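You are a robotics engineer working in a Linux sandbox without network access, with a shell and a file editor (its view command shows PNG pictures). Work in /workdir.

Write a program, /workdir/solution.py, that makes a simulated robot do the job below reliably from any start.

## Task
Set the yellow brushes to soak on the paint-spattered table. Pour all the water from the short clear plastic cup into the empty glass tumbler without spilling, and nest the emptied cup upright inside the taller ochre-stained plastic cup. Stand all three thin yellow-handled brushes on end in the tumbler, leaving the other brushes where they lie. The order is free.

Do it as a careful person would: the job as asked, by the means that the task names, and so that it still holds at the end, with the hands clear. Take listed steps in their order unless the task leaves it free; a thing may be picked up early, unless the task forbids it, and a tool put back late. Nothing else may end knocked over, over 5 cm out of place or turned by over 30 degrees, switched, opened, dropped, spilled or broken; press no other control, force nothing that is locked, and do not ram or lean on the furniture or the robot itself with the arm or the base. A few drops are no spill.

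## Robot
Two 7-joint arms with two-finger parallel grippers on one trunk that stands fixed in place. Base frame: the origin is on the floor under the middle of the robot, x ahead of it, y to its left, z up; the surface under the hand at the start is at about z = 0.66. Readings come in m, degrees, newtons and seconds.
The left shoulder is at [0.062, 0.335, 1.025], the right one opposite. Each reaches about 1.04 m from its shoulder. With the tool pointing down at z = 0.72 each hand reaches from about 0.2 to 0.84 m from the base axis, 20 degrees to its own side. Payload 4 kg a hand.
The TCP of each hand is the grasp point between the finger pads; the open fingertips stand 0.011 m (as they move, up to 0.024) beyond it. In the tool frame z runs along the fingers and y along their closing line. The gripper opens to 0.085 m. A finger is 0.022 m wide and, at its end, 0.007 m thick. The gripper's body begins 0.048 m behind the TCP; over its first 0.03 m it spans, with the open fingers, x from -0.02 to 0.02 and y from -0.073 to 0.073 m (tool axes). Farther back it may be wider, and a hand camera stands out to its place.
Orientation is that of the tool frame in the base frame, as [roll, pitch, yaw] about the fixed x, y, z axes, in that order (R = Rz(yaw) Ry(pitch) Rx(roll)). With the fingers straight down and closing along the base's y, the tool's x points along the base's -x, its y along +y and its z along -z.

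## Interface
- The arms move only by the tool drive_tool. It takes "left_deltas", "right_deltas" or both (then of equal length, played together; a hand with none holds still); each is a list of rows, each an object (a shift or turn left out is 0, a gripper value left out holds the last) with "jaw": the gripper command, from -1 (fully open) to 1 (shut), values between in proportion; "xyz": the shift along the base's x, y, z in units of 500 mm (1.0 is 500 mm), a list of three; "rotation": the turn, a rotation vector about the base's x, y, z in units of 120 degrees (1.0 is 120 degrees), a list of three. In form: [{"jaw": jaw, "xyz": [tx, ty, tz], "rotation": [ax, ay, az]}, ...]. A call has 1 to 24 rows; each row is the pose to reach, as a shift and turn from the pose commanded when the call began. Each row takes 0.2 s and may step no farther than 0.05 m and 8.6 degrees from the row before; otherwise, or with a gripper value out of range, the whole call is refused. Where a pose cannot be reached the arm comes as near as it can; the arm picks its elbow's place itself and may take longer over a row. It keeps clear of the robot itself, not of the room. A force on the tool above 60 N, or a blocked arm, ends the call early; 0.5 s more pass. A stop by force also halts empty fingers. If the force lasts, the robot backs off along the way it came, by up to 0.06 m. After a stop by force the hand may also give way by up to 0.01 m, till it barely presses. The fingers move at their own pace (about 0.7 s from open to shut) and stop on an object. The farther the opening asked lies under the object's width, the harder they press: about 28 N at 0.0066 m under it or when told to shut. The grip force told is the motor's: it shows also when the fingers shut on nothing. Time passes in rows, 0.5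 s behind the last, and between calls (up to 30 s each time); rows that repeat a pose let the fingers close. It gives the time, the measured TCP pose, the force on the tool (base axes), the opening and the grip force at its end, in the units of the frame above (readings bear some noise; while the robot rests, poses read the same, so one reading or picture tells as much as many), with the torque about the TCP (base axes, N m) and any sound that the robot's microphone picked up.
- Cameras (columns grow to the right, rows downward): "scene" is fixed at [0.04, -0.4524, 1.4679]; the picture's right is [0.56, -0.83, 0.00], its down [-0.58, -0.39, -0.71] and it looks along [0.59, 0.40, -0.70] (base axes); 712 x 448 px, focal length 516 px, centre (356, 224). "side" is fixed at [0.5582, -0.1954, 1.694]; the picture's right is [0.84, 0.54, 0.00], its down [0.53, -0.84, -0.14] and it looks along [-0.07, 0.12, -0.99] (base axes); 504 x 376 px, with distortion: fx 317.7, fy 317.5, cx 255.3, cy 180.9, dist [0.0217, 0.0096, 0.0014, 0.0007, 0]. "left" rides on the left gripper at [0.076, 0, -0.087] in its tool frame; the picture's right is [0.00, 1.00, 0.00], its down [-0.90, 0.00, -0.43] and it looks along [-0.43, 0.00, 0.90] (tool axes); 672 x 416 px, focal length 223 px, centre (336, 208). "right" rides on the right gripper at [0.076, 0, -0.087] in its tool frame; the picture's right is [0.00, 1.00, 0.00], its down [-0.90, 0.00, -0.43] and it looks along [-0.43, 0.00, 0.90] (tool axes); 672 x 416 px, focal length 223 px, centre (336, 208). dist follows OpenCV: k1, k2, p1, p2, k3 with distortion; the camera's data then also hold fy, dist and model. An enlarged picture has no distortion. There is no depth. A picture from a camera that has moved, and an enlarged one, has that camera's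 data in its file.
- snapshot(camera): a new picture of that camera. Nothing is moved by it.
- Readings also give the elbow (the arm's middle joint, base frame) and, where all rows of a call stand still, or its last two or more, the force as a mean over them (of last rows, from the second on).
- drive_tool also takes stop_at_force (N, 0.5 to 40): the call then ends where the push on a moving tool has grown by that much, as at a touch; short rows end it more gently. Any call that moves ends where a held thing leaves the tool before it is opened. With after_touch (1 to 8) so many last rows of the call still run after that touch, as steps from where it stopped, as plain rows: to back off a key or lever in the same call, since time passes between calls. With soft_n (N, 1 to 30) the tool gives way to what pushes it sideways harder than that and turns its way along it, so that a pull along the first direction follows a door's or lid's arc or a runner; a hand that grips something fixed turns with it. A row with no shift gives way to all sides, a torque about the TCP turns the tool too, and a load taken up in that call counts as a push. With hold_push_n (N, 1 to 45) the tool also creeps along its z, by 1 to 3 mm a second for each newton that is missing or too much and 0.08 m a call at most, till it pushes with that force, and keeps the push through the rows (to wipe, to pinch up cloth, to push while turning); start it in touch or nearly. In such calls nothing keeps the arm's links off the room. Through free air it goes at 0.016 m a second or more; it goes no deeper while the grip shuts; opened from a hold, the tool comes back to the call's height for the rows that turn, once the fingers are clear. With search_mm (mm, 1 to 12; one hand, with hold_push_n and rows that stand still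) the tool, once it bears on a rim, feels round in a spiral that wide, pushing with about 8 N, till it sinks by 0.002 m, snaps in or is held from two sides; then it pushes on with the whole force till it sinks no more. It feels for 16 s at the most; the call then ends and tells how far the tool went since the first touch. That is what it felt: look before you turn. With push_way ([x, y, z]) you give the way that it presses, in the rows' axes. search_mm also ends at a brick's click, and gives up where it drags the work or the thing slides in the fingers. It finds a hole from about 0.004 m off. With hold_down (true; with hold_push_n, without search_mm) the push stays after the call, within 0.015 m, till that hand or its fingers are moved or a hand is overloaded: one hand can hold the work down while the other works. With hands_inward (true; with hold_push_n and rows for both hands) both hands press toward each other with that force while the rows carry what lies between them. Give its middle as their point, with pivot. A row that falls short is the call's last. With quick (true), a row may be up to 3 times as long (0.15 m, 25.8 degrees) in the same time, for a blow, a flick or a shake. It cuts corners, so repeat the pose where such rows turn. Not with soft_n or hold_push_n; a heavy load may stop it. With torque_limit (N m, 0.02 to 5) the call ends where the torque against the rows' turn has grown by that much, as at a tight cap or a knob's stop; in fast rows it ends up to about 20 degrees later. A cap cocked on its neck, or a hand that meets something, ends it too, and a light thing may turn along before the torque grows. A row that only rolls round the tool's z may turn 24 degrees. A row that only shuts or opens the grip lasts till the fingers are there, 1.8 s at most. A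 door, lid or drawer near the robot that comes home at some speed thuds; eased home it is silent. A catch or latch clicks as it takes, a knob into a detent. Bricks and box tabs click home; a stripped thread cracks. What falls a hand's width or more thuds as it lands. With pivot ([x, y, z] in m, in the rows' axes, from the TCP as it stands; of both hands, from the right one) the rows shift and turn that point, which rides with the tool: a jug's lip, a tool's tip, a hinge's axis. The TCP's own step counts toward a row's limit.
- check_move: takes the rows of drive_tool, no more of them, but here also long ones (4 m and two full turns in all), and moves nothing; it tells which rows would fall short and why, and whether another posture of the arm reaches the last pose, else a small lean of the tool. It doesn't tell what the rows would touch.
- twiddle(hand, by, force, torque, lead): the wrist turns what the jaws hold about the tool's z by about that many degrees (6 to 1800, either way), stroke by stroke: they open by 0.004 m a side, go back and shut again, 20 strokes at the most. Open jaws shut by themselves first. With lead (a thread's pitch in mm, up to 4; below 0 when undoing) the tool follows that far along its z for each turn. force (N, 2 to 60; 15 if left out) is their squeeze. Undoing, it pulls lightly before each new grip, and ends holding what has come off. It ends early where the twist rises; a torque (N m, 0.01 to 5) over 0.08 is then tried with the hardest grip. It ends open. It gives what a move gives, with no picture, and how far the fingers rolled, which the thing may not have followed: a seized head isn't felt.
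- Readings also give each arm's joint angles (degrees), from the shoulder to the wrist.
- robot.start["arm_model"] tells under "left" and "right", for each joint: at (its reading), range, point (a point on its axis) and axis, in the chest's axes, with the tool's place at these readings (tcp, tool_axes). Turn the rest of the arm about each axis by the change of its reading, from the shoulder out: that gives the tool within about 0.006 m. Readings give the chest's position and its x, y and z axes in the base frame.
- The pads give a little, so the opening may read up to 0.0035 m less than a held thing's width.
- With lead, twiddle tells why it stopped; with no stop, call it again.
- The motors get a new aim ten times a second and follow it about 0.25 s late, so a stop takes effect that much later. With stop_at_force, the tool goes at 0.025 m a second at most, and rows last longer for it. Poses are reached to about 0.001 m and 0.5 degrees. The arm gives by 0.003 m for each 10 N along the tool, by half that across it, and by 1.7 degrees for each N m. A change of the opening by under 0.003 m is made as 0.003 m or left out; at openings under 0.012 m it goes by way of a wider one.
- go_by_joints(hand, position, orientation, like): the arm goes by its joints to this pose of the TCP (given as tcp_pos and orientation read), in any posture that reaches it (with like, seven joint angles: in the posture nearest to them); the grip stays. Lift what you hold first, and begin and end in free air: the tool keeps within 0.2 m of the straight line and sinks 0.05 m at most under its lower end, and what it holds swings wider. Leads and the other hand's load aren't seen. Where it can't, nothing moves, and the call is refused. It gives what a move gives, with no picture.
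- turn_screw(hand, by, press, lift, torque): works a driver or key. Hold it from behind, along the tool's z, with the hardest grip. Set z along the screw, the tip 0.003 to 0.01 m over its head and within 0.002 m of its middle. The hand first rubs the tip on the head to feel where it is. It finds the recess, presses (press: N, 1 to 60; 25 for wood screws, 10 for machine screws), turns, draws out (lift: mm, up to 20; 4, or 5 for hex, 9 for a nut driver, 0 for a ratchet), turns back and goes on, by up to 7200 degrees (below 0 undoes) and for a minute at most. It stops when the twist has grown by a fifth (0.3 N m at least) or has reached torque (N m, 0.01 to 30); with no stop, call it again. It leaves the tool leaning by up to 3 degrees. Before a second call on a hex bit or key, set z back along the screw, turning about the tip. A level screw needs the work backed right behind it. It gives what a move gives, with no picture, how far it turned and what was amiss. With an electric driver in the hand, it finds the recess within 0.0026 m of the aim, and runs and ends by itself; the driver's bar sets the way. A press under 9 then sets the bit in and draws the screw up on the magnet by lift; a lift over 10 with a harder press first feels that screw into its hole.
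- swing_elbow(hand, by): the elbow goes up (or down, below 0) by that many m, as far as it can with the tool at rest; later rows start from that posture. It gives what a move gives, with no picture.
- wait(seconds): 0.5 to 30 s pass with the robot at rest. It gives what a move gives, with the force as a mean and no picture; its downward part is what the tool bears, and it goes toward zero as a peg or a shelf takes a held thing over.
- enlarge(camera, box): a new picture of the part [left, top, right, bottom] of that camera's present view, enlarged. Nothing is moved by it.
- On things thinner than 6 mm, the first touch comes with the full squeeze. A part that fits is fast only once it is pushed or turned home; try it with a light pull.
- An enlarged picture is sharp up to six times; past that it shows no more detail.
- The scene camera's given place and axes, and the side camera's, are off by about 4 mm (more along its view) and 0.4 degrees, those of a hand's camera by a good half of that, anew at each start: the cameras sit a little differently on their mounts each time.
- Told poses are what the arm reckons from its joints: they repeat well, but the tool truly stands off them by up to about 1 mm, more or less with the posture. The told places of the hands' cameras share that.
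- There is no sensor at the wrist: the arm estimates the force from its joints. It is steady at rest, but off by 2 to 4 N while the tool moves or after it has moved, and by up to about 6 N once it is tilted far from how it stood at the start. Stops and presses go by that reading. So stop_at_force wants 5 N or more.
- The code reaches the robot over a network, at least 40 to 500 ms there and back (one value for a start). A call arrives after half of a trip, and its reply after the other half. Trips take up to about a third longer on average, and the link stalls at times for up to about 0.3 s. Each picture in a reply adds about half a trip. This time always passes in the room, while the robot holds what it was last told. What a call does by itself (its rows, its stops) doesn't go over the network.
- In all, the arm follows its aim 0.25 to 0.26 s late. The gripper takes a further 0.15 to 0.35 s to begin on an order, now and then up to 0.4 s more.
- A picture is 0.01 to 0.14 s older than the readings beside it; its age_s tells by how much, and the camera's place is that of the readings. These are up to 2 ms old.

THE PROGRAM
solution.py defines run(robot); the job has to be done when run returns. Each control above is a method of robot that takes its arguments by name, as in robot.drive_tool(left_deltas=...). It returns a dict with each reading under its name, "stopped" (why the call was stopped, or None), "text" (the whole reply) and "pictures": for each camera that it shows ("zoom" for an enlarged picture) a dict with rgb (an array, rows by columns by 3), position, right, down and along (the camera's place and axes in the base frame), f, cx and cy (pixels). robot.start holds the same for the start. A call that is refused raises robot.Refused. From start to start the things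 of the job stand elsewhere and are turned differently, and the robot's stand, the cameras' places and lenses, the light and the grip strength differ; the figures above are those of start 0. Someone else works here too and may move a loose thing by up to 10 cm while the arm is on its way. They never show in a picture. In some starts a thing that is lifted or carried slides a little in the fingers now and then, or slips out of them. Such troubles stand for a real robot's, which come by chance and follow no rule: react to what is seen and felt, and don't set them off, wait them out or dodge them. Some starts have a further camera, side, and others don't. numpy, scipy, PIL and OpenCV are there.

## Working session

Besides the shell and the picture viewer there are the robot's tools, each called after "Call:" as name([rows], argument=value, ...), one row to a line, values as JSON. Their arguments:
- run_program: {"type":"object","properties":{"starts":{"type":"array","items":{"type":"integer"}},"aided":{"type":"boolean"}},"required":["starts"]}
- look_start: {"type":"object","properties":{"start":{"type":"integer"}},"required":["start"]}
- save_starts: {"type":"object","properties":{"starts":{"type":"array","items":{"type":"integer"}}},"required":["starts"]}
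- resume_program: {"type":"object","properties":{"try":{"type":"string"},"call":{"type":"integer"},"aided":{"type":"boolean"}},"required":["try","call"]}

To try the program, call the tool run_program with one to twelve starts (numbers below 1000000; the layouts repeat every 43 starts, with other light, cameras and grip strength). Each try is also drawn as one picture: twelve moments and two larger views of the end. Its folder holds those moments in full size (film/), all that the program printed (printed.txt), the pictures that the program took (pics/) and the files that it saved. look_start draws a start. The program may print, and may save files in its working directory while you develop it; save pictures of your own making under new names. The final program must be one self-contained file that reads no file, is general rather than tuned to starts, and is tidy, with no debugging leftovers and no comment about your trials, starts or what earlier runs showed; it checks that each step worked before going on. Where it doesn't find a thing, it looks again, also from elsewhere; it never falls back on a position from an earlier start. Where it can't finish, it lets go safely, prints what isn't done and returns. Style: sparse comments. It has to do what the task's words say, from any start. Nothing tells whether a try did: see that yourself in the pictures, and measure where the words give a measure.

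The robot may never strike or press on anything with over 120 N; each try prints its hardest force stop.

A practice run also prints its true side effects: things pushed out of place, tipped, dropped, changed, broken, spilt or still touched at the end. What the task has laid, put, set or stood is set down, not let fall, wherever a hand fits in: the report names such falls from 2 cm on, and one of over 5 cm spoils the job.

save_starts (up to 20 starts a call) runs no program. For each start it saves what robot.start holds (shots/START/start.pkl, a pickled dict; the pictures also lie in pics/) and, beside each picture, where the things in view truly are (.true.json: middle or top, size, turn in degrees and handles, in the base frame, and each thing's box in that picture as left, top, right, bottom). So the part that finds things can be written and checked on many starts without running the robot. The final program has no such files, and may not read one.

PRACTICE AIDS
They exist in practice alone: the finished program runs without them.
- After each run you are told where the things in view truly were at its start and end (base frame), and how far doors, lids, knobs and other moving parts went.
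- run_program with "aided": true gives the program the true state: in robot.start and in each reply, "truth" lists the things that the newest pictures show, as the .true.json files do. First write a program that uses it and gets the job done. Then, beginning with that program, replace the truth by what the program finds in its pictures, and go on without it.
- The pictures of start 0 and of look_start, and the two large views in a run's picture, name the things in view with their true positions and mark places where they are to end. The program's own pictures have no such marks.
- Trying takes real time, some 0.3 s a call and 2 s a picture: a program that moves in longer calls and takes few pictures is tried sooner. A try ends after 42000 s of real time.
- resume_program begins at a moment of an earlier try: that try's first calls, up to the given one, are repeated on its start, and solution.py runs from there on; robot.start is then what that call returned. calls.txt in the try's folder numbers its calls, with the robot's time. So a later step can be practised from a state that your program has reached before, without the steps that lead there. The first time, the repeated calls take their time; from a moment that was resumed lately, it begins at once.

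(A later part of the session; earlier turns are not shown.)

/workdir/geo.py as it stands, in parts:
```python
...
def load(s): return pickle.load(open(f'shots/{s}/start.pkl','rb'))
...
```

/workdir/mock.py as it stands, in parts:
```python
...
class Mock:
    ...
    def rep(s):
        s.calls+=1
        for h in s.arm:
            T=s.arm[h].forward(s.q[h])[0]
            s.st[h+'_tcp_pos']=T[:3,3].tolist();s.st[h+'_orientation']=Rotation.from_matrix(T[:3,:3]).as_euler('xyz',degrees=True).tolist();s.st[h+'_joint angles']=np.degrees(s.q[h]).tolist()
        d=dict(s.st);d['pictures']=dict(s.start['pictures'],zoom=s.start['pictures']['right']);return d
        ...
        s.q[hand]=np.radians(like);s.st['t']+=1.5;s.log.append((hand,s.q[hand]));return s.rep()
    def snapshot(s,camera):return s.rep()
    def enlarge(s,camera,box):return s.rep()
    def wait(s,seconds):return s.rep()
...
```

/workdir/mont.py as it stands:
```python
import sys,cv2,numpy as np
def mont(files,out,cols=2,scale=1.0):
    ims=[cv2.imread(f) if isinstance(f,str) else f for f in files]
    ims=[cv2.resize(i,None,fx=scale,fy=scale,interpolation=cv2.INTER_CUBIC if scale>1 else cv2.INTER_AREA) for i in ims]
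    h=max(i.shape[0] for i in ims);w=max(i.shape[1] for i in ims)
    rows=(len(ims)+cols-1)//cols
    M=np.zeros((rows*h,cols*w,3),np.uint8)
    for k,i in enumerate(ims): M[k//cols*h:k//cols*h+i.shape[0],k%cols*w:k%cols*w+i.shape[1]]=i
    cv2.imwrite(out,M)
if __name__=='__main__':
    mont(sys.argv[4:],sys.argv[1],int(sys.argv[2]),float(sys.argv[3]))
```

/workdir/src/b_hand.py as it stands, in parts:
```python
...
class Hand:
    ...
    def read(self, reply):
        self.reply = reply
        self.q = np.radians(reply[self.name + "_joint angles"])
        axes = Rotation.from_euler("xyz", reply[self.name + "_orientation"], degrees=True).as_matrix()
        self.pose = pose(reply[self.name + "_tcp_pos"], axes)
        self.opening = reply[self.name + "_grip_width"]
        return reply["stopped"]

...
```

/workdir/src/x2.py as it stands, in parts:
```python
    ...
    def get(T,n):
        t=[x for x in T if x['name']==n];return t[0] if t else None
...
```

Call:
run_program(starts=[1,2,3,4,5,6,7,8,9,21], aided=true)

```text
start 1: the program ran to its end; ended at 22 s after 8 calls; force stops 0; side effects: none; picture: runs/009_start1/film.png
truly, at the start (base frame, m): plastic water cup middle [0.622, -0.127, 0.699], turned -135.0 degrees; brush glass middle [0.561, -0.047, 0.71], turned -82.0 degrees; ochre-stained cup middle [0.675, -0.315, 0.796], turned -135.0 degrees; fine brush middle [0.409, -0.044, 0.663], turned -140.0 degrees; fine brush middle [0.407, -0.138, 0.663], turned -135.0 degrees; fine brush middle [0.488, -0.216, 0.663], turned 17.0 degrees; waterfall panel middle [0.536, -0.487, 1.274], turned -135.0 degrees; pale lily slat middle [0.636, 0.296, 0.981], turned -45.0 degrees; grape slat middle [0.699, 0.233, 0.98], turned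 -45.0 degrees; square-headed lily slat middle [0.576, 0.356, 0.982], turned -45.0 degrees; coppered lily slat middle [0.518, 0.413, 0.979], turned -45.0 degrees; water lily slat middle [0.462, 0.469, 0.979], turned -45.0 degrees; oval painted panel middle [0.798, -0.223, 1.15], turned -135.0 degrees; paint rag middle [0.558, 0.087, 0.678], its own corners [[0.489, 0.135, 0.658], [0.566, 0.02, 0.662], [0.615, 0.035, 0.664], [0.547, 0.152, 0.661]], 35% lying open; round painted panel middle [0.434, -0.598, 0.82], turned -135.0 degrees; dark green pot lid middle [0.512, -0.402, 0.736], turned -137.0 degrees
truly, at the end (base frame, m): plastic water cup middle [0.622, -0.127, 0.699], turned -135.0 degrees; brush glass middle [0.561, -0.047, 0.71], turned -82.0 degrees; ochre-stained cup middle [0.675, -0.315, 0.796], turned -135.0 degrees; fine brush middle [0.409, -0.044, 0.663], turned -140.0 degrees; fine brush middle [0.407, -0.138, 0.663], turned -135.0 degrees; fine brush middle [0.488, -0.216, 0.663], turned 17.0 degrees; coppered lily slat middle [0.518, 0.413, 0.979], turned -45.0 degrees; square-headed lily slat middle [0.576, 0.356, 0.982], turned -45.0 degrees; water lily slat middle [0.462, 0.469, 0.979], turned -45.0 degrees; pale lily slat middle [0.636, 0.296, 0.981], turned -45.0 degrees; laurel slat middle [0.407, 0.524, 0.976], turned -45.0 degrees; silvered olive slat middle [0.352, 0.579, 0.975], turned -45.0 degrees; grape slat middle [0.699, 0.233, 0.98], turned -45.0 degrees; red ochre pot lid middle [0.554, -0.36, 0.736], turned -134.0 degrees; dark green pot lid middle [0.512, -0.402, 0.736], turned -137.0 degrees; violet pot lid middle [0.596, -0.318, 0.736], turned -136.0 degrees
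EXC 't'
Traceback (most recent call last):
  File "solution.py", line 494, in run
    try: job(robot)
         ~~~^^^^^^^
  File "solution.py", line 530, in job
    survey('sv1',(0.12,-0.17,1.08),(0.13,-0.17,0.66))
    ~~~~~~^^^^^^^^^^^^^^^^^^^^^^^^^^^^^^^^^^^^^^^^^^^
  File "solution.py", line 529, in survey
    return shot(robot,H,tag)
  File "solution.py", line 485, in shot
    LOG.append(dict(tag=tag,t=r['t'],cam={k:v for k,v in c.items() if k!='rgb'},truth=things(r),hand=H.name,poses={h.name:h.pose for h in HANDS},opening=HANDS[0].opening,box=box))
                              ~^^^^^
KeyError: 't'

start 2: the program ran to its end; ended at 14 s after 7 calls; force stops 0; side effects: none; picture: runs/009_start2/film.png
truly, at the start (base frame, m): plastic water cup middle [0.622, -0.127, 0.699], turned -135.0 degrees; brush glass middle [0.559, -0.035, 0.71], turned -135.0 degrees; ochre-stained cup middle [0.675, -0.315, 0.796], turned -135.0 degrees; fine brush middle [0.433, -0.06, 0.663], turned 38.0 degrees; fine brush middle [0.407, -0.138, 0.663], turned -135.0 degrees; fine brush middle [0.496, -0.185, 0.663], turned 18.0 degrees; waterfall panel middle [0.536, -0.487, 1.274], turned -135.0 degrees; pale lily slat middle [0.636, 0.296, 0.981], turned -45.0 degrees; square-headed lily slat middle [0.576, 0.356, 0.982], turned -45.0 degrees; grape slat middle [0.699, 0.233, 0.98], turned -45.0 degrees; coppered lily slat middle [0.518, 0.413, 0.979], turned -45.0 degrees; red ochre pot lid middle [0.554, -0.36, 0.736], turned -134.0 degrees; oval painted panel middle [0.798, -0.223, 1.15], turned -135.0 degrees; dark green pot lid middle [0.512, -0.402, 0.736], turned -137.0 degrees; fine brush middle [0.709, -0.181, 0.849], turned 32.0 degrees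; fine brush middle [0.591, -0.347, 0.742], turned 50.0 degrees
truly, at the end (base frame, m): plastic water cup middle [0.622, -0.127, 0.699], turned -135.0 degrees; brush glass middle [0.559, -0.035, 0.71], turned -135.0 degrees; ochre-stained cup middle [0.675, -0.315, 0.796], turned -135.0 degrees; fine brush middle [0.433, -0.06, 0.663], turned 38.0 degrees; fine brush middle [0.407, -0.138, 0.663], turned -135.0 degrees; fine brush middle [0.496, -0.185, 0.663], turned 18.0 degrees; coppered lily slat middle [0.518, 0.413, 0.979], turned -45.0 degrees; square-headed lily slat middle [0.576, 0.356, 0.982], turned -45.0 degrees; fine brush middle [0.709, -0.181, 0.849], turned 32.0 degrees; water lily slat middle [0.462, 0.469, 0.979], turned -45.0 degrees; red ochre pot lid middle [0.554, -0.36, 0.736], turned -134.0 degrees; violet pot lid middle [0.596, -0.318, 0.736], turned -136.0 degrees; fine brush middle [0.591, -0.347, 0.742], turned 50.0 degrees; dark green pot lid middle [0.512, -0.402, 0.736], turned -137.0 degrees; green earth pot lid middle [0.638, -0.275, 0.736], turned -133.0 degrees; pale lily slat middle [0.636, 0.296, 0.981], turned -45.0 degrees
EXC 't'
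Traceback (most recent call last):
  File "solution.py", line 494, in run
    try: job(robot)
         ~~~^^^^^^^
  File "solution.py", line 530, in job
    survey('sv1',(0.12,-0.17,1.08),(0.13,-0.17,0.66))
    ~~~~~~^^^^^^^^^^^^^^^^^^^^^^^^^^^^^^^^^^^^^^^^^^^
  File "solution.py", line 529, in survey
    return shot(robot,H,tag)
  File "solution.py", line 485, in shot
    LOG.append(dict(tag=tag,t=r['t'],cam={k:v for k,v in c.items() if k!='rgb'},truth=things(r),hand=H.name,poses={h.name:h.pose for h in HANDS},opening=HANDS[0].opening,box=box))
                              ~^^^^^
KeyError: 't'

start 3: the program ran to its end; ended at 23 s after 8 calls; force stops 0; side effects: none; picture: runs/009_start3/film.png
truly, at the start (base frame, m): plastic water cup middle [0.622, -0.127, 0.699], turned -135.0 degrees; brush glass middle [0.544, -0.065, 0.71], turned -143.0 degrees; ochre-stained cup middle [0.675, -0.315, 0.796], turned -135.0 degrees; fine brush middle [0.392, -0.018, 0.663], turned 35.0 degrees; fine brush middle [0.407, -0.138, 0.663], turned -135.0 degrees; fine brush middle [0.453, -0.184, 0.663], turned -135.0 degrees; waterfall panel middle [0.536, -0.487, 1.274], turned -135.0 degrees; dark green pot lid middle [0.512, -0.402, 0.736], turned -137.0 degrees; round painted panel middle [0.434, -0.598, 0.82], turned -135.0 degrees; red ochre pot lid middle [0.554, -0.36, 0.736], turned -134.0 degrees; burnt umber pot lid middle [0.554, -0.444, 0.736], turned -134.0 degrees; fine brush middle [0.591, -0.347, 0.742], turned 50.0 degrees; pale lily slat middle [0.636, 0.296, 0.981], turned -45.0 degrees; square-headed lily slat middle [0.576, 0.356, 0.982], turned -45.0 degrees; fine brush middle [0.601, -0.399, 0.742], turned 51.0 degrees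; violet pot lid middle [0.596, -0.318, 0.736], turned -136.0 degrees
truly, at the end (base frame, m): plastic water cup middle [0.622, -0.127, 0.699], turned -135.0 degrees; brush glass middle [0.544, -0.065, 0.71], turned -143.0 degrees; ochre-stained cup middle [0.675, -0.315, 0.796], turned -135.0 degrees; fine brush middle [0.392, -0.018, 0.663], turned 35.0 degrees; fine brush middle [0.407, -0.138, 0.663], turned -135.0 degrees; fine brush middle [0.453, -0.184, 0.663], turned -135.0 degrees; coppered lily slat middle [0.518, 0.413, 0.979], turned -45.0 degrees; square-headed lily slat middle [0.576, 0.356, 0.982], turned -45.0 degrees; water lily slat middle [0.462, 0.469, 0.979], turned -45.0 degrees; pale lily slat middle [0.636, 0.296, 0.981], turned -45.0 degrees; laurel slat middle [0.407, 0.524, 0.976], turned -45.0 degrees; silvered olive slat middle [0.352, 0.579, 0.975], turned -45.0 degrees; grape slat middle [0.699, 0.233, 0.98], turned -45.0 degrees; red ochre pot lid middle [0.554, -0.36, 0.736], turned -134.0 degrees; dark green pot lid middle [0.512, -0.402, 0.736], turned -137.0 degrees; violet pot lid middle [0.596, -0.318, 0.736], turned -136.0 degrees
EXC 't'
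Traceback (most recent call last):
  File "solution.py", line 494, in run
    try: job(robot)
         ~~~^^^^^^^
  File "solution.py", line 530, in job
    survey('sv1',(0.12,-0.17,1.08),(0.13,-0.17,0.66))
    ~~~~~~^^^^^^^^^^^^^^^^^^^^^^^^^^^^^^^^^^^^^^^^^^^
  File "solution.py", line 529, in survey
    return shot(robot,H,tag)
  File "solution.py", line 485, in shot
    LOG.append(dict(tag=tag,t=r['t'],cam={k:v for k,v in c.items() if k!='rgb'},truth=things(r),hand=H.name,poses={h.name:h.pose for h in HANDS},opening=HANDS[0].opening,box=box))
                              ~^^^^^
KeyError: 't'

start 4: the program ran to its end; ended at 23 s after 9 calls; force stops 0; side effects: none; picture: runs/009_start4/film.png
truly, at the start (base frame, m): plastic water cup middle [0.63, -0.114, 0.699], turned 138.0 degrees; brush glass middle [0.559, -0.035, 0.71], turned -135.0 degrees; ochre-stained cup middle [0.675, -0.315, 0.796], turned -135.0 degrees; fine brush middle [0.368, -0.085, 0.663], turned -135.0 degrees; fine brush middle [0.398, -0.101, 0.663], turned 49.0 degrees; fine brush middle [0.453, -0.184, 0.663], turned -135.0 degrees; waterfall panel middle [0.536, -0.487, 1.274], turned -135.0 degrees; round painted panel middle [0.434, -0.598, 0.82], turned -135.0 degrees; dark green pot lid middle [0.512, -0.402, 0.736], turned -137.0 degrees; square-headed lily slat middle [0.576, 0.356, 0.982], turned -45.0 degrees; pale lily slat middle [0.636, 0.296, 0.981], turned -45.0 degrees; red ochre pot lid middle [0.554, -0.36, 0.736], turned -134.0 degrees; burnt umber pot lid middle [0.554, -0.444, 0.736], turned -134.0 degrees; fine brush middle [0.591, -0.347, 0.742], turned 50.0 degrees; coppered lily slat middle [0.518, 0.413, 0.979], turned -45.0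 degrees; fine brush middle [0.601, -0.399, 0.742], turned 51.0 degrees
truly, at the end (base frame, m): plastic water cup middle [0.63, -0.114, 0.699], turned 138.0 degrees; brush glass middle [0.559, -0.035, 0.71], turned -135.0 degrees; ochre-stained cup middle [0.675, -0.315, 0.796], turned -135.0 degrees; fine brush middle [0.368, -0.085, 0.663], turned -135.0 degrees; fine brush middle [0.398, -0.101, 0.663], turned 49.0 degrees; fine brush middle [0.453, -0.184, 0.663], turned -135.0 degrees; coppered lily slat middle [0.518, 0.413, 0.979], turned -45.0 degrees; square-headed lily slat middle [0.576, 0.356, 0.982], turned -45.0 degrees; water lily slat middle [0.462, 0.469, 0.979], turned -45.0 degrees; pale lily slat middle [0.636, 0.296, 0.981], turned -45.0 degrees; laurel slat middle [0.407, 0.524, 0.976], turned -45.0 degrees; grape slat middle [0.699, 0.233, 0.98], turned -45.0 degrees; silvered olive slat middle [0.352, 0.579, 0.975], turned -45.0 degrees; red ochre pot lid middle [0.554, -0.36, 0.736], turned -134.0 degrees; dark green pot lid middle [0.512, -0.402, 0.736], turned -137.0 degrees; violet pot lid middle [0.596, -0.318, 0.736], turned -136.0 degrees
EXC 't'
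ASTRAY left [-75.  -0. -66.  94. -25.  90.  82.] [-88.   1. -81.  94. -24.  89.  80.]
Traceback (most recent call last):
  File "solution.py", line 494, in run
    try: job(robot)
         ~~~^^^^^^^
  File "solution.py", line 530, in job
    survey('sv1',(0.12,-0.17,1.08),(0.13,-0.17,0.66))
    ~~~~~~^^^^^^^^^^^^^^^^^^^^^^^^^^^^^^^^^^^^^^^^^^^
  File "solution.py", line 529, in survey
    return shot(robot,H,tag)
  File "solution.py", line 485, in shot
    LOG.append(dict(tag=tag,t=r['t'],cam={k:v for k,v in c.items() if k!='rgb'},truth=things(r),hand=H.name,poses={h.name:h.pose for h in HANDS},opening=HANDS[0].opening,box=box))
                              ~^^^^^
KeyError: 't'

start 5: the program ran to its end; ended at 20 s after 9 calls; force stops 0; side effects: none; picture: runs/009_start5/film.png
truly, at the start (base frame, m): plastic water cup middle [0.552, -0.198, 0.699], turned -135.0 degrees; brush glass middle [0.471, -0.112, 0.71], turned 79.0 degrees; ochre-stained cup middle [0.605, -0.385, 0.796], turned -135.0 degrees; fine brush middle [0.334, -0.146, 0.663], turned 48.0 degrees; fine brush middle [0.324, -0.218, 0.663], turned 48.0 degrees; fine brush middle [0.394, -0.292, 0.663], turned -170.0 degrees; waterfall panel middle [0.465, -0.557, 1.274], turned -135.0 degrees; grape slat middle [0.628, 0.163, 0.98], turned -45.0 degrees; pale lily slat middle [0.566, 0.225, 0.981], turned -45.0 degrees; round painted panel middle [0.364, -0.669, 0.82], turned -135.0 degrees; oval painted panel middle [0.728, -0.294, 1.15], turned -135.0 degrees; dark green pot lid middle [0.441, -0.472, 0.736], turned -137.0 degrees; square-headed lily slat middle [0.506, 0.285, 0.982], turned -45.0 degrees; burnt umber pot lid middle [0.484, -0.515, 0.736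], turned -134.0 degrees; red ochre pot lid middle [0.483, -0.43, 0.736], turned -134.0 degrees; fine brush middle [0.53, -0.47, 0.742], turned 51.0 degrees
truly, at the end (base frame, m): plastic water cup middle [0.552, -0.198, 0.699], turned -135.0 degrees; brush glass middle [0.471, -0.112, 0.71], turned 79.0 degrees; ochre-stained cup middle [0.605, -0.385, 0.796], turned -135.0 degrees; fine brush middle [0.334, -0.146, 0.663], turned 48.0 degrees; fine brush middle [0.324, -0.218, 0.663], turned 48.0 degrees; fine brush middle [0.394, -0.292, 0.663], turned -170.0 degrees; coppered lily slat middle [0.448, 0.343, 0.979], turned -45.0 degrees; square-headed lily slat middle [0.506, 0.285, 0.982], turned -45.0 degrees; fine brush middle [0.638, -0.252, 0.849], turned 32.0 degrees; water lily slat middle [0.392, 0.399, 0.979], turned -45.0 degrees; picture card middle [0.676, -0.226, 0.845], turned -135.0 degrees; pale lily slat middle [0.566, 0.225, 0.981], turned -45.0 degrees; laurel slat middle [0.336, 0.453, 0.976], turned -45.0 degrees; green earth pot lid middle [0.567, -0.346, 0.736], turned -133.0 degrees; violet pot lid middle [0.525, -0.388, 0.736], turned -136.0 degrees; dark blue pot lid middle [0.621, -0.292, 0.736], turned -137.0 degrees
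EXC 't'
ASTRAY left [ -33.    8. -117.  121.   24.   73.    6.] [ -39.    6. -122.  121.   23.   72.    9.]
Traceback (most recent call last):
  File "solution.py", line 494, in run
    try: job(robot)
         ~~~^^^^^^^
  File "solution.py", line 530, in job
    survey('sv1',(0.12,-0.17,1.08),(0.13,-0.17,0.66))
    ~~~~~~^^^^^^^^^^^^^^^^^^^^^^^^^^^^^^^^^^^^^^^^^^^
  File "solution.py", line 529, in survey
    return shot(robot,H,tag)
  File "solution.py", line 485, in shot
    LOG.append(dict(tag=tag,t=r['t'],cam={k:v for k,v in c.items() if k!='rgb'},truth=things(r),hand=H.name,poses={h.name:h.pose for h in HANDS},opening=HANDS[0].opening,box=box))
                              ~^^^^^
KeyError: 't'

start 6: the program ran to its end; ended at 20 s after 9 calls; force stops 0; side effects: none; picture: runs/009_start6/film.png
truly, at the start (base frame, m): plastic water cup middle [0.602, -0.124, 0.699], turned 29.0 degrees; brush glass middle [0.559, -0.035, 0.71], turned -135.0 degrees; ochre-stained cup middle [0.675, -0.315, 0.796], turned -135.0 degrees; fine brush middle [0.368, -0.085, 0.663], turned -135.0 degrees; fine brush middle [0.409, -0.11, 0.663], turned -151.0 degrees; fine brush middle [0.459, -0.21, 0.663], turned -178.0 degrees; grape slat middle [0.699, 0.233, 0.98], turned -45.0 degrees; waterfall panel middle [0.536, -0.487, 1.274], turned -135.0 degrees; pale lily slat middle [0.636, 0.296, 0.981], turned -45.0 degrees; square-headed lily slat middle [0.576, 0.356, 0.982], turned -45.0 degrees; fine brush middle [0.709, -0.181, 0.849], turned 32.0 degrees; picture card middle [0.747, -0.155, 0.845], turned -135.0 degrees; oval painted panel middle [0.798, -0.223, 1.15], turned -135.0 degrees; coppered lily slat middle [0.518, 0.413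, 0.979], turned -45.0 degrees; paint rag middle [0.558, 0.087, 0.678], its own corners [[0.489, 0.135, 0.658], [0.566, 0.02, 0.662], [0.615, 0.035, 0.664], [0.547, 0.152, 0.661]], 35% lying open; rinsing mug middle [0.66, 0.08, 0.696], turned 90.0 degrees
truly, at the end (base frame, m): plastic water cup middle [0.602, -0.124, 0.699], turned 29.0 degrees; brush glass middle [0.559, -0.035, 0.71], turned -135.0 degrees; ochre-stained cup middle [0.675, -0.315, 0.796], turned -135.0 degrees; fine brush middle [0.368, -0.085, 0.663], turned -135.0 degrees; fine brush middle [0.409, -0.11, 0.663], turned -151.0 degrees; fine brush middle [0.459, -0.21, 0.663], turned -178.0 degrees; coppered lily slat middle [0.518, 0.413, 0.979], turned -45.0 degrees; square-headed lily slat middle [0.576, 0.356, 0.982], turned -45.0 degrees; water lily slat middle [0.462, 0.469, 0.979], turned -45.0 degrees; pale lily slat middle [0.636, 0.296, 0.981], turned -45.0 degrees; laurel slat middle [0.407, 0.524, 0.976], turned -45.0 degrees; dark green pot lid middle [0.512, -0.402, 0.736], turned -137.0 degrees; red ochre pot lid middle [0.554, -0.36, 0.736], turned -134.0 degrees; grape slat middle [0.699, 0.233, 0.98], turned -45.0 degrees; violet pot lid middle [0.596, -0.318, 0.736], turned -136.0 degrees; fine brush middle [0.591, -0.347, 0.742], turned 50.0 degrees
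EXC 't'
Traceback (most recent call last):
  File "solution.py", line 494, in run
    try: job(robot)
         ~~~^^^^^^^
  File "solution.py", line 530, in job
    survey('sv1',(0.12,-0.17,1.08),(0.13,-0.17,0.66))
    ~~~~~~^^^^^^^^^^^^^^^^^^^^^^^^^^^^^^^^^^^^^^^^^^^
  File "solution.py", line 529, in survey
    return shot(robot,H,tag)
  File "solution.py", line 485, in shot
    LOG.append(dict(tag=tag,t=r['t'],cam={k:v for k,v in c.items() if k!='rgb'},truth=things(r),hand=H.name,poses={h.name:h.pose for h in HANDS},opening=HANDS[0].opening,box=box))
                              ~^^^^^
KeyError: 't'

start 7: the program ran to its end; ended at 18 s after 8 calls; force stops 0; side effects: none; picture: runs/009_start7/film.png
truly, at the start (base frame, m): plastic water cup middle [0.622, -0.127, 0.699], turned -135.0 degrees; brush glass middle [0.526, -0.014, 0.71], turned -105.0 degrees; ochre-stained cup middle [0.675, -0.315, 0.796], turned -135.0 degrees; fine brush middle [0.368, -0.085, 0.663], turned -135.0 degrees; fine brush middle [0.4, -0.129, 0.663], turned 31.0 degrees; fine brush middle [0.479, -0.161, 0.663], turned 41.0 degrees; waterfall panel middle [0.536, -0.487, 1.274], turned -135.0 degrees; pale lily slat middle [0.636, 0.296, 0.981], turned -45.0 degrees; square-headed lily slat middle [0.576, 0.356, 0.982], turned -45.0 degrees; grape slat middle [0.699, 0.233, 0.98], turned -45.0 degrees; coppered lily slat middle [0.518, 0.413, 0.979], turned -45.0 degrees; oval painted panel middle [0.798, -0.223, 1.15], turned -135.0 degrees; water lily slat middle [0.462, 0.469, 0.979], turned -45.0 degrees; dark green pot lid middle [0.512, -0.402, 0.736], turned -137.0 degrees; red ochre pot lid middle [0.554, -0.36, 0.736], turned -134.0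 degrees; fine brush middle [0.709, -0.181, 0.849], turned 32.0 degrees
truly, at the end (base frame, m): plastic water cup middle [0.622, -0.127, 0.699], turned -135.0 degrees; brush glass middle [0.526, -0.014, 0.71], turned -105.0 degrees; ochre-stained cup middle [0.675, -0.315, 0.796], turned -135.0 degrees; fine brush middle [0.368, -0.085, 0.663], turned -135.0 degrees; fine brush middle [0.4, -0.129, 0.663], turned 31.0 degrees; fine brush middle [0.479, -0.161, 0.663], turned 41.0 degrees; coppered lily slat middle [0.518, 0.413, 0.979], turned -45.0 degrees; square-headed lily slat middle [0.576, 0.356, 0.982], turned -45.0 degrees; water lily slat middle [0.462, 0.469, 0.979], turned -45.0 degrees; dark green pot lid middle [0.512, -0.402, 0.736], turned -137.0 degrees; red ochre pot lid middle [0.554, -0.36, 0.736], turned -134.0 degrees; pale lily slat middle [0.636, 0.296, 0.981], turned -45.0 degrees; laurel slat middle [0.407, 0.524, 0.976], turned -45.0 degrees; violet pot lid middle [0.596, -0.318, 0.736], turned -136.0 degrees; fine brush middle [0.591, -0.347, 0.742], turned 50.0 degrees; dark green paint pot middle [0.512, -0.402, 0.706], turned -137.0 degrees
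EXC 't'
Traceback (most recent call last):
  File "solution.py", line 494, in run
    try: job(robot)
         ~~~^^^^^^^
  File "solution.py", line 530, in job
    survey('sv1',(0.12,-0.17,1.08),(0.13,-0.17,0.66))
    ~~~~~~^^^^^^^^^^^^^^^^^^^^^^^^^^^^^^^^^^^^^^^^^^^
  File "solution.py", line 529, in survey
    return shot(robot,H,tag)
  File "solution.py", line 485, in shot
    LOG.append(dict(tag=tag,t=r['t'],cam={k:v for k,v in c.items() if k!='rgb'},truth=things(r),hand=H.name,poses={h.name:h.pose for h in HANDS},opening=HANDS[0].opening,box=box))
                              ~^^^^^
KeyError: 't'

start 8: the program ran to its end; ended at 17 s after 8 calls; force stops 0; side effects: none; picture: runs/009_start8/film.png
truly, at the start (base frame, m): plastic water cup middle [0.627, -0.088, 0.699], turned 139.0 degrees; brush glass middle [0.53, -0.033, 0.71], turned 73.0 degrees; ochre-stained cup middle [0.675, -0.315, 0.796], turned -135.0 degrees; fine brush middle [0.368, -0.085, 0.663], turned -135.0 degrees; fine brush middle [0.407, -0.138, 0.663], turned -135.0 degrees; fine brush middle [0.496, -0.18, 0.663], turned 90.0 degrees; waterfall panel middle [0.536, -0.487, 1.274], turned -135.0 degrees; pale lily slat middle [0.636, 0.296, 0.981], turned -45.0 degrees; grape slat middle [0.699, 0.233, 0.98], turned -45.0 degrees; square-headed lily slat middle [0.576, 0.356, 0.982], turned -45.0 degrees; oval painted panel middle [0.798, -0.223, 1.15], turned -135.0 degrees; dark green pot lid middle [0.512, -0.402, 0.736], turned -137.0 degrees; red ochre pot lid middle [0.554, -0.36, 0.736], turned -134.0 degrees; fine brush middle [0.591, -0.347, 0.742], turned 50.0 degrees; coppered lily slat middle [0.518, 0.413, 0.979], turned -45.0 degrees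; violet pot lid middle [0.596, -0.318, 0.736], turned -136.0 degrees
truly, at the end (base frame, m): plastic water cup middle [0.627, -0.088, 0.699], turned 139.0 degrees; brush glass middle [0.53, -0.033, 0.71], turned 73.0 degrees; ochre-stained cup middle [0.675, -0.315, 0.796], turned -135.0 degrees; fine brush middle [0.368, -0.085, 0.663], turned -135.0 degrees; fine brush middle [0.407, -0.138, 0.663], turned -135.0 degrees; fine brush middle [0.496, -0.18, 0.663], turned 90.0 degrees; coppered lily slat middle [0.518, 0.413, 0.979], turned -45.0 degrees; square-headed lily slat middle [0.576, 0.356, 0.982], turned -45.0 degrees; water lily slat middle [0.462, 0.469, 0.979], turned -45.0 degrees; red ochre pot lid middle [0.554, -0.36, 0.736], turned -134.0 degrees; dark green pot lid middle [0.512, -0.402, 0.736], turned -137.0 degrees; violet pot lid middle [0.596, -0.318, 0.736], turned -136.0 degrees; fine brush middle [0.591, -0.347, 0.742], turned 50.0 degrees; pale lily slat middle [0.636, 0.296, 0.981], turned -45.0 degrees; fine brush middle [0.709, -0.181, 0.849], turned 32.0 degrees; laurel slat middle [0.407, 0.524, 0.976], turned -45.0 degrees
EXC 't'
Traceback (most recent call last):
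  File "solution.py", line 494, in run
    try: job(robot)
         ~~~^^^^^^^
  File "solution.py", line 530, in job
    survey('sv1',(0.12,-0.17,1.08),(0.13,-0.17,0.66))
    ~~~~~~^^^^^^^^^^^^^^^^^^^^^^^^^^^^^^^^^^^^^^^^^^^
  File "solution.py", line 529, in survey
    return shot(robot,H,tag)
  File "solution.py", line 485, in shot
    LOG.append(dict(tag=tag,t=r['t'],cam={k:v for k,v in c.items() if k!='rgb'},truth=things(r),hand=H.name,poses={h.name:h.pose for h in HANDS},opening=HANDS[0].opening,box=box))
                              ~^^^^^
KeyError: 't'

start 9: the program ran to its end; ended at 21 s after 8 calls; force stops 0; side effects: none; picture: runs/009_start9/film.png
truly, at the start (base frame, m): plastic water cup middle [0.616, -0.107, 0.699], turned -144.0 degrees; brush glass middle [0.547, -0.028, 0.71], turned 87.0 degrees; ochre-stained cup middle [0.675, -0.315, 0.796], turned -135.0 degrees; fine brush middle [0.364, -0.094, 0.663], turned -137.0 degrees; fine brush middle [0.407, -0.138, 0.663], turned -135.0 degrees; fine brush middle [0.489, -0.189, 0.663], turned -89.0 degrees; waterfall panel middle [0.536, -0.487, 1.274], turned -135.0 degrees; square-headed lily slat middle [0.576, 0.356, 0.982], turned -45.0 degrees; pale lily slat middle [0.636, 0.296, 0.981], turned -45.0 degrees; oval painted panel middle [0.798, -0.223, 1.15], turned -135.0 degrees; coppered lily slat middle [0.518, 0.413, 0.979], turned -45.0 degrees; grape slat middle [0.699, 0.233, 0.98], turned -45.0 degrees; fine brush middle [0.709, -0.181, 0.849], turned 32.0 degrees; dark green pot lid middle [0.512, -0.402, 0.736], turned -137.0 degrees; red ochre pot lid middle [0.554, -0.36, 0.736], turned -134.0 degrees; water lily slat middle [0.462, 0.469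, 0.979], turned -45.0 degrees
truly, at the end (base frame, m): plastic water cup middle [0.616, -0.107, 0.699], turned -144.0 degrees; brush glass middle [0.547, -0.028, 0.71], turned 87.0 degrees; ochre-stained cup middle [0.675, -0.315, 0.796], turned -135.0 degrees; fine brush middle [0.364, -0.094, 0.663], turned -137.0 degrees; fine brush middle [0.407, -0.138, 0.663], turned -135.0 degrees; fine brush middle [0.489, -0.189, 0.663], turned -89.0 degrees; coppered lily slat middle [0.518, 0.413, 0.979], turned -45.0 degrees; square-headed lily slat middle [0.576, 0.356, 0.982], turned -45.0 degrees; water lily slat middle [0.462, 0.469, 0.979], turned -45.0 degrees; pale lily slat middle [0.636, 0.296, 0.981], turned -45.0 degrees; laurel slat middle [0.407, 0.524, 0.976], turned -45.0 degrees; silvered olive slat middle [0.352, 0.579, 0.975], turned -45.0 degrees; grape slat middle [0.699, 0.233, 0.98], turned -45.0 degrees; red ochre pot lid middle [0.554, -0.36, 0.736], turned -134.0 degrees; dark green pot lid middle [0.512, -0.402, 0.736], turned -137.0 degrees; violet pot lid middle [0.596, -0.318, 0.736], turned -136.0 degrees
EXC 't'
ASTRAY right [104.  -1.  79. 101.   0.  79.  63.] [109.  -3.  83. 101.   2.  79.  60.]
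Traceback (most recent call last):
  File "solution.py", line 494, in run
    try: job(robot)
         ~~~^^^^^^^
  File "solution.py", line 530, in job
    survey('sv1',(0.12,-0.17,1.08),(0.13,-0.17,0.66))
    ~~~~~~^^^^^^^^^^^^^^^^^^^^^^^^^^^^^^^^^^^^^^^^^^^
  File "solution.py", line 529, in survey
    return shot(robot,H,tag)
  File "solution.py", line 485, in shot
    LOG.append(dict(tag=tag,t=r['t'],cam={k:v for k,v in c.items() if k!='rgb'},truth=things(r),hand=H.name,poses={h.name:h.pose for h in HANDS},opening=HANDS[0].opening,box=box))
                              ~^^^^^
KeyError: 't'

start 21: the program ran to its end; ended at 18 s after 6 calls; force stops 0; side effects: none; picture: runs/009_start21/film.png
truly, at the start (base frame, m): plastic water cup middle [0.63, 0.25, 0.699], turned -90.0 degrees; brush glass middle [0.52, 0.27, 0.71], turned -90.0 degrees; ochre-stained cup middle [0.8, 0.155, 0.796], turned -90.0 degrees; fine brush middle [0.425, 0.063, 0.663], turned 75.0 degrees; fine brush middle [0.485, 0.09, 0.663], turned -90.0 degrees; fine brush middle [0.547, 0.137, 0.663], turned 72.0 degrees; grape slat middle [0.429, 0.559, 0.98], turned 0.0 degrees; pale lily slat middle [0.341, 0.559, 0.981], turned 0.0 degrees; square-headed lily slat middle [0.256, 0.559, 0.982], turned 0.0 degrees; coppered lily slat middle [0.174, 0.559, 0.979], turned 0.0 degrees; water lily slat middle [0.095, 0.559, 0.979], turned 0.0 degrees; oval painted panel middle [0.822, 0.306, 1.15], turned -90.0 degrees; fine brush middle [0.73, 0.273, 0.849], turned 77.0 degrees
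truly, at the end (base frame, m): plastic water cup middle [0.63, 0.25, 0.699], turned -90.0 degrees; brush glass middle [0.52, 0.27, 0.71], turned -90.0 degrees; ochre-stained cup middle [0.8, 0.155, 0.796], turned -90.0 degrees; fine brush middle [0.425, 0.063, 0.663], turned 75.0 degrees; fine brush middle [0.485, 0.09, 0.663], turned -90.0 degrees; fine brush middle [0.547, 0.137, 0.663], turned 72.0 degrees; pale lily slat middle [0.341, 0.559, 0.981], turned 0.0 degrees; square-headed lily slat middle [0.256, 0.559, 0.982], turned 0.0 degrees; grape slat middle [0.429, 0.559, 0.98], turned 0.0 degrees; red ochre pot lid middle [0.746, 0.037, 0.736], turned -89.0 degrees; dark green pot lid middle [0.746, -0.022, 0.736], turned -92.0 degrees; violet pot lid middle [0.746, 0.097, 0.736], turned -91.0 degrees; fine brush middle [0.659, 0.077, 0.662], turned 94.0 degrees; fine brush middle [0.73, 0.273, 0.849], turned 77.0 degrees; fine brush middle [0.764, 0.072, 0.742], turned 95.0 degrees; coppered lily slat middle [0.174, 0.559, 0.979], turned 0.0 degrees
EXC 't'
ASTRAY left [-138.   22. -140.   81.    2.   94.   30.] [-145.   20. -142.   81.   -1.   94.   34.]
Traceback (most recent call last):
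  File "solution.py", line 494, in run
    try: job(robot)
         ~~~^^^^^^^
  File "solution.py", line 530, in job
    survey('sv1',(0.12,-0.17,1.08),(0.13,-0.17,0.66))
    ~~~~~~^^^^^^^^^^^^^^^^^^^^^^^^^^^^^^^^^^^^^^^^^^^
  File "solution.py", line 529, in survey
    return shot(robot,H,tag)
  File "solution.py", line 485, in shot
    LOG.append(dict(tag=tag,t=r['t'],cam={k:v for k,v in c.items() if k!='rgb'},truth=things(r),hand=H.name,poses={h.name:h.pose for h in HANDS},opening=HANDS[0].opening,box=box))
                              ~^^^^^
KeyError: 't'
```

```bash
cd /workdir && sed -i "s/t=r\['t'\],/t=HANDS[0].reply['t'],/" src/devlib.py && python3 - <<'E'
s=open('mock.py').read()
s=s.replace("def snapshot(s,camera):return s.rep()","def snapshot(s,camera):r=s.rep();return {k:r[k] for k in('pictures','truth')}")
s=s.replace("def enlarge(s,camera,box):return s.rep()","def enlarge(s,camera,box):return s.snapshot(camera)")
open('mock.py','w').write(s)
E
./mk.sh a_core.py b_hand.py c_plan.py devlib.py x2.py && python3 mock.py 2 | tail -3
```

```text
  bin t 102.50000000000038 w 0.0 0.0 err [-89. 163.  27.] (0, [0.659, 0.666])
  now []
start 2 cpu 7.1 calls 139 t 109
```

Call:
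run_program(starts=[1,21], aided=true)

```text
start 1: the program ran to its end; ended at 229 s after 139 calls; force stops 0; side effects: none; picture: runs/010_start1/film.png
truly, at the start (base frame, m): plastic water cup middle [0.622, -0.127, 0.699], turned -135.0 degrees; brush glass middle [0.561, -0.047, 0.71], turned -82.0 degrees; ochre-stained cup middle [0.675, -0.315, 0.796], turned -135.0 degrees; fine brush middle [0.409, -0.044, 0.663], turned -140.0 degrees; fine brush middle [0.407, -0.138, 0.663], turned -135.0 degrees; fine brush middle [0.488, -0.216, 0.663], turned 17.0 degrees; waterfall panel middle [0.536, -0.487, 1.274], turned -135.0 degrees; pale lily slat middle [0.636, 0.296, 0.981], turned -45.0 degrees; grape slat middle [0.699, 0.233, 0.98], turned -45.0 degrees; square-headed lily slat middle [0.576, 0.356, 0.982], turned -45.0 degrees; coppered lily slat middle [0.518, 0.413, 0.979], turned -45.0 degrees; water lily slat middle [0.462, 0.469, 0.979], turned -45.0 degrees; oval painted panel middle [0.798, -0.223, 1.15], turned -135.0 degrees; paint rag middle [0.558, 0.087, 0.678], its own corners [[0.489, 0.135, 0.658], [0.566, 0.02, 0.662], [0.615, 0.035, 0.664], [0.547, 0.152, 0.661]], 35% lying open; round painted panel middle [0.434, -0.598, 0.82], turned -135.0 degrees; dark green pot lid middle [0.512, -0.402, 0.736], turned -137.0 degrees
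truly, at the end (base frame, m): plastic water cup middle [0.676, -0.314, 0.8], turned -165.0 degrees; brush glass middle [0.561, -0.047, 0.71], turned -82.0 degrees; ochre-stained cup middle [0.676, -0.314, 0.796], turned -135.0 degrees; fine brush middle [0.591, -0.018, 0.782], turned -133.0 degrees; fine brush middle [0.41, -0.198, 0.663], turned -133.0 degrees; fine brush middle [0.569, -0.064, 0.743], turned 136.0 degrees; coppered lily slat middle [0.518, 0.413, 0.979], turned -45.0 degrees; square-headed lily slat middle [0.576, 0.356, 0.982], turned -45.0 degrees; water lily slat middle [0.462, 0.469, 0.979], turned -45.0 degrees; fine brush middle [0.709, -0.181, 0.849], turned 32.0 degrees; pale lily slat middle [0.636, 0.296, 0.981], turned -45.0 degrees; laurel slat middle [0.407, 0.524, 0.976], turned -45.0 degrees; picture card middle [0.747, -0.155, 0.845], turned -135.0 degrees; grape slat middle [0.699, 0.233, 0.98], turned -45.0 degrees; silvered olive slat middle [0.352, 0.579, 0.975], turned -45.0 degrees; green earth pot lid middle [0.638, -0.275, 0.736], turned -133.0 degrees
.0 err [-1.  0. -1.] tilt 0
grip t 39.7 w 0.0067 42.2 err [-1.  0.  1.] tilt 1
lift1 t 41.7 w 0.0067 42.2 err [-1. -1.  1.] tilt 1
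lift2 t 44.7 w 0.0067 42.3 err [-1.  0.  0.] tilt 1
over t 48.6 w 0.0067 42.6 err [-1.  0.  1.] tilt 1
tilt28 t 53.1 w 0.0067 42.1 err [-1. -0.  0.] tilt 28
tilt56 t 56.7 w 0.0067 42.3 err [-2.  1.  0.] tilt 57
tilt84 t 60.4 w 0.0067 41.9 err [-2.  1.  1.] tilt 84
tilt112 t 64.0 w 0.0067 42.1 err [-1.  2.  1.] tilt 112
back t 71.8 w 0.0067 41.7 err [-1.  0.  2.] tilt 1
((330.0), (0.008))
prenest t 82.3 w 0.0067 41.8 err [-1.  0.  0.] tilt 29
above t 85.5 w 0.0067 41.4 err [-1. -0.  0.] tilt 29
in t 89.5 w 0.0067 42.4 err [-1.  1.  1.] tilt 1
brush 0.26 ((0.14), (0.0), (0.04)) [ 31.  42. -12. 102.  14.  37. -12.]
touch stopped in row 5 (right hand): the force on the tool changed dz -0.0 [-1.0, 0.4, -0.2]
  bgrip t 114.8 w 0.0053 40.4 err [ 0. -1.  0.] (0, [0.659, 0.666])
  blift t 117.4 w 0.0053 40.6 err [ 0. -0.  1.] (1, [0.748, 0.757])
ASTRAY right [ 11.  30. -14. 107.  14.   1. -14.] [ 11.  30. -14. 107.  21.   0. -20.]
  stand (array([-10.,  20.]), (0.019)) [ 15.  45.  13. 127.  52. -78. -18.]
  babove t 127.3 w 0.0053 40.4 err [-1. -0. -0.] (77, [0.803, 1.057])
  bin t 131.1 w 0.0053 40.1 err [-0.  0. -0.] (69, [0.672, 0.915])
  now [(0.26, [0.03, 0.029, 0.122], 60, 0.67)]
brush 0.193 ((0.14), (0.0), (0.017)) [ 31.  40.   1. 108.  -1.  33.  15.]
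touch stopped in row 5 (right hand): the force on the tool changed dz -0.0 [-0.1, 0.2, 0.3]
  bgrip t 159.1 w 0.0 34.5 err [-41.  44.   0.] (0, [0.659, 0.666])
  blift t 161.7 w 0.0 33.8 err [-40.  45.  90.] (0, [0.659, 0.666])
  stand (array([-50.,   0.]), (0.015)) [ 45.  46. -15. 121. -63. -78.  18.]
  babove t 172.5 w 0.0 34.2 err [-266.  163.  -95.] (0, [0.659, 0.666])
  bin t 176.3 w 0.0 34.3 err [-136.  164. -112.] (0, [0.659, 0.666])
  now [(0.26, [0.029, 0.03, 0.121], 59, 0.67)]
brush 0.168 ((0.14), (0.0), (0.08)) [  -7.   41.  -31.  117. -141.  -33.  -34.]
touch stopped in row 5 (right hand): the force on the tool changed dz -0.3 [-0.6, 0.4, 0.7]
  bgrip t 200.8 w 0.0047 39.9 err [ 0.  0. -0.] (0, [0.659, 0.666])
  blift t 203.4 w 0.0047 39.7 err [ 0. -0. -0.] (1, [0.75, 0.757])
  stand (array([-80.,  20.]), (0.018)) [ 46.  48. -18. 114. -74. -84.  17.]
  babove t 212.8 w 0.0047 40.0 err [0. 0. 0.] (76, [0.804, 0.968])
  bin t 216.6 w 0.0047 39.7 err [-1. -0. -1.] (77, [0.674, 0.838])
  now [(0.26, [0.03, 0.029, 0.122], 60, 0.67), (0.168, [0.008, -0.017, 0.083], 66, 0.67)]

start 21: the program ran to its end; ended at 225 s after 139 calls; force stops 0; side effects: none; picture: runs/010_start21/film.png
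truly, at the start (base frame, m): plastic water cup middle [0.63, 0.25, 0.699], turned -90.0 degrees; brush glass middle [0.52, 0.27, 0.71], turned -90.0 degrees; ochre-stained cup middle [0.8, 0.155, 0.796], turned -90.0 degrees; fine brush middle [0.425, 0.063, 0.663], turned 75.0 degrees; fine brush middle [0.485, 0.09, 0.663], turned -90.0 degrees; fine brush middle [0.547, 0.137, 0.663], turned 72.0 degrees; grape slat middle [0.429, 0.559, 0.98], turned 0.0 degrees; pale lily slat middle [0.341, 0.559, 0.981], turned 0.0 degrees; square-headed lily slat middle [0.256, 0.559, 0.982], turned 0.0 degrees; coppered lily slat middle [0.174, 0.559, 0.979], turned 0.0 degrees; water lily slat middle [0.095, 0.559, 0.979], turned 0.0 degrees; oval painted panel middle [0.822, 0.306, 1.15], turned -90.0 degrees; fine brush middle [0.73, 0.273, 0.849], turned 77.0 degrees
truly, at the end (base frame, m): plastic water cup middle [0.8, 0.155, 0.8], turned -90.0 degrees; brush glass middle [0.52, 0.27, 0.71], turned -90.0 degrees; ochre-stained cup middle [0.8, 0.155, 0.796], turned -90.0 degrees; fine brush middle [0.535, 0.309, 0.782], turned -112.0 degrees; fine brush middle [0.517, 0.287, 0.757], turned -83.0 degrees; fine brush middle [0.538, 0.259, 0.745], turned -173.0 degrees; pale lily slat middle [0.341, 0.559, 0.981], turned 0.0 degrees; square-headed lily slat middle [0.256, 0.559, 0.982], turned 0.0 degrees; grape slat middle [0.429, 0.559, 0.98], turned 0.0 degrees; red ochre pot lid middle [0.746, 0.037, 0.736], turned -89.0 degrees; fine brush middle [0.73, 0.273, 0.849], turned 77.0 degrees; violet pot lid middle [0.746, 0.097, 0.736], turned -91.0 degrees; fine brush middle [0.659, 0.077, 0.662], turned 94.0 degrees; dark green pot lid middle [0.746, -0.022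, 0.736], turned -92.0 degrees; fine brush middle [0.764, 0.072, 0.742], turned 95.0 degrees; green earth pot lid middle [0.746, 0.156, 0.736], turned -88.0 degrees
 0
grip t 36.6 w 0.0066 34.3 err [-2. -0. -0.] tilt 1
lift1 t 38.3 w 0.0066 34.3 err [-2.  1.  0.] tilt 1
lift2 t 41.1 w 0.0066 34.5 err [-2.  0.  0.] tilt 1
over t 44.7 w 0.0066 34.3 err [-1. -1.  0.] tilt 1
tilt28 t 48.5 w 0.0066 34.9 err [-2. -0.  0.] tilt 28
tilt56 t 51.9 w 0.0066 34.2 err [-2. -1.  0.] tilt 56
tilt84 t 55.2 w 0.0066 34.4 err [-2. -0.  0.] tilt 84
tilt112 t 58.6 w 0.0066 34.9 err [-2. -0. -1.] tilt 112
back t 66.0 w 0.0066 34.3 err [-1.  1. -1.] tilt 1
((0.0), (0.005))
prenest t 75.2 w 0.0066 34.3 err [-2. -0.  1.] tilt 29
above t 78.1 w 0.0066 34.8 err [-1. -1. -0.] tilt 29
in t 82.2 w 0.0066 34.2 err [-2. -1.  0.] tilt 1
brush 0.26 ((0.14), (0.0), (0.039)) [  47.   47.    0.   89.   -1.   44. -151.]
touch stopped in row 5 (right hand): the force on the tool changed dz -0.3 [-0.8, -0.7, 0.5]
  bgrip t 109.7 w 0.0049 32.3 err [-30.  -0.  -0.] (1, [0.659, 0.666])
  blift t 112.0 w 0.0049 32.0 err [-31.   0.  -0.] (1, [0.749, 0.756])
  stand (array([-20.,   0.]), (0.032)) [ 49.  51.  11.  99.  37. -54. -26.]
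  babove t 122.3 w 0.0049 32.2 err [-30.  -0.  -0.] (76, [0.775, 1.029])
  bin t 125.8 w 0.0049 31.5 err [-26.   0.  -2.] (66, [0.671, 0.91])
  now [(0.26, [0.015, 0.039, 0.122], 58, 0.671)]
brush 0.193 ((0.14), (0.0), (0.017)) [  67.   65.   48.   64.  134.  -69. -112.]
touch stopped in row 6 (right hand): the force on the tool changed dz -0.6 [0.0, 0.2, 0.7]
  bgrip t 147.2 w 0.0049 32.5 err [-1.  0. -1.] (0, [0.659, 0.666])
  blift t 149.8 w 0.0049 31.7 err [-1.  1. -1.] (1, [0.749, 0.756])
  stand (array([10.,  0.]), (0.016)) [ 35.  60.   8.  72.  82. -69. -50.]
  babove t 156.2 w 0.0049 31.9 err [-1. -0. -0.] (75, [0.803, 0.991])
  bin t 159.7 w 0.0049 31.6 err [-0. -0.  1.] (76, [0.673, 0.861])
  now [(0.26, [0.015, 0.039, 0.122], 58, 0.671), (0.193, [-0.004, 0.017, 0.097], 62, 0.671)]
brush 0.168 ((0.14), (0.0), (0.091)) [  47.   58.   14.   63.  -13.   60. -141.]
touch stopped in row 5 (right hand): the force on the tool changed dz -0.6 [-0.3, 0.3, 0.6]
  bgrip t 188.3 w 0.0049 31.6 err [-0.  0. -1.] (0, [0.659, 0.666])
  blift t 190.8 w 0.0049 31.7 err [ 0. -0. -1.] (1, [0.75, 0.757])
  stand (array([-60.,   0.]), (0.015)) [ 60.  52.  -8.  95. -45. -55.  28.]
  babove t 205.6 w 0.0049 32.3 err [1. 0. 0.] (76, [0.805, 0.969])
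  bin t 209.0 w 0.0049 31.8 err [-0.  0. -0.] (76, [0.673, 0.837])
  now [(0.26, [0.015, 0.039, 0.122], 58, 0.671), (0.193, [-0.003, 0.017, 0.097], 62, 0.671), (0.168, [0.018, -0.011, 0.085], 63, 0.67)]
```

```bash
cd /workdir && cat > lg.py <<'E'
import pickle,glob,json,numpy as np,cv2,os
def log(run):
    L=pickle.load(open(f'runs/{run}/log.pkl','rb'))
    F=[f for f in sorted(glob.glob(f'runs/{run}/pics/*.png'),key=lambda f:int(os.path.basename(f).split('_')[0])) if not os.path.basename(f).startswith('000')]
    assert len(F)==len(L),(len(F),len(L))
    for e,f in zip(L,F): e['file']=f
    return L
def cam(e):
    c=dict(e['cam']);c['rgb']=np.ascontiguousarray(cv2.imread(e['file'])[...,::-1]);return c
def moves(run):
    last={}
    for e in log(run):
        for t in e['truth']:
            if t['name'] in('fine brush','plastic water cup','brush glass','ochre-stained cup'):
                k=(t['name'],t['size'][0] if t['name']=='fine brush' else 0,t.get('id'))
                if t['name']=='fine brush' and t['size'][0] not in(0.26,0.193,0.168):continue
                if k in last and np.linalg.norm(np.array(t['centre'])-last[k][0])>0.004 and abs(t['centre'][2]-last[k][0][2])<0.002 and t['centre'][2]<0.8: print(run,k[:2],'moved between',last[k][1],'and',(e['tag'],e['t']),(np.array(t['centre'])-last[k][0]).round(3),'yaw',last[k][2],t['yaw'])
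                last[k]=(np.array(t['centre']),(e['tag'],e['t']),t['yaw'])
if __name__=='__main__':
    import sys
    for r in sys.argv[1:]:moves(r)
E
python3 lg.py 010_start1 010_start21; python3 -c "
from lg import *
L=log('010_start1');print([(e['tag'],e['file'][-14:-4]) for e in L if 150<e['t']<163]);print([t for t in L[0]['truth'] if t['name']=='fine brush'][0])"
```

```text
Traceback (most recent call last):
  File "/workdir/lg.py", line 21, in <module>
    for r in sys.argv[1:]:moves(r)
                          ~~~~~^^^
  File "/workdir/lg.py", line 12, in moves
    for e in log(run):
             ~~~^^^^^
  File "/workdir/lg.py", line 3, in log
    L=pickle.load(open(f'runs/{run}/log.pkl','rb'))
                  ~~~~^^^^^^^^^^^^^^^^^^^^^^^^^^^^
FileNotFoundError: [Errno 2] No such file or directory: 'runs/010_start1/log.pkl'
Traceback (most recent call last):
  File "<string>", line 3, in <module>
    L=log('010_start1');print([(e['tag'],e['file'][-14:-4]) for e in L if 150<e['t']<163]);print([t for t in L[0]['truth'] if t['name']=='fine brush'][0])
  File "/workdir/lg.py", line 3, in log
    L=pickle.load(open(f'runs/{run}/log.pkl','rb'))
                  ~~~~^^^^^^^^^^^^^^^^^^^^^^^^^^^^
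FileNotFoundError: [Errno 2] No such file or directory: 'runs/010_start1/log.pkl'
```

```bash
cd /workdir && sed -i "s/hasattr(robot,\"arm\")/(type(robot).__name__=='Mock')/g" src/x2.py && grep -n "Mock" src/x2.py | wc -l; awk '$2>143 && $2<163' runs/010_start1/calls.txt; P=runs/010_start1/pics; ls $P | grep png | tr '\n' ' ' | cut -c 400-760
```

```text
3
81 143.1 s go_by_joints
82 145.8 s go_by_joints
83 148.5 s go_by_joints
84 148.8 s snapshot
85 152.5 s go_by_joints
86 152.8 s snapshot
87 153.2 s enlarge
88 155.5 s drive_tool
89 155.8 s snapshot
90 157.7 s drive_tool
91 159.1 s drive_tool
92 159.4 s snapshot
93 161.7 s drive_tool
94 161.9 s snapshot
zoom.png 070_right.png 074_right.png 075_zoom.png 077_right.png 081_right.png 083_right.png 088_right.png 089_zoom.png 092_right.png 093_zoom.png 097_zoom.png 098_right.png 104_right.png 107_right.png 108_zoom.png 110_right.png 113_right.png 116_right.png 122_right.png 123_zoom.png 125_right.png 126_zoom.png 130_zoom.png 131_right.png 134_right.png 138_right.
```

```bash
cd /workdir && P=runs/010_start1/pics; python3 mont.py v/a.png 2 0.95 $P/107_right.png $P/108_zoom.png $P/110_right.png $P/113_right.png
```

```text
(no output)
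```

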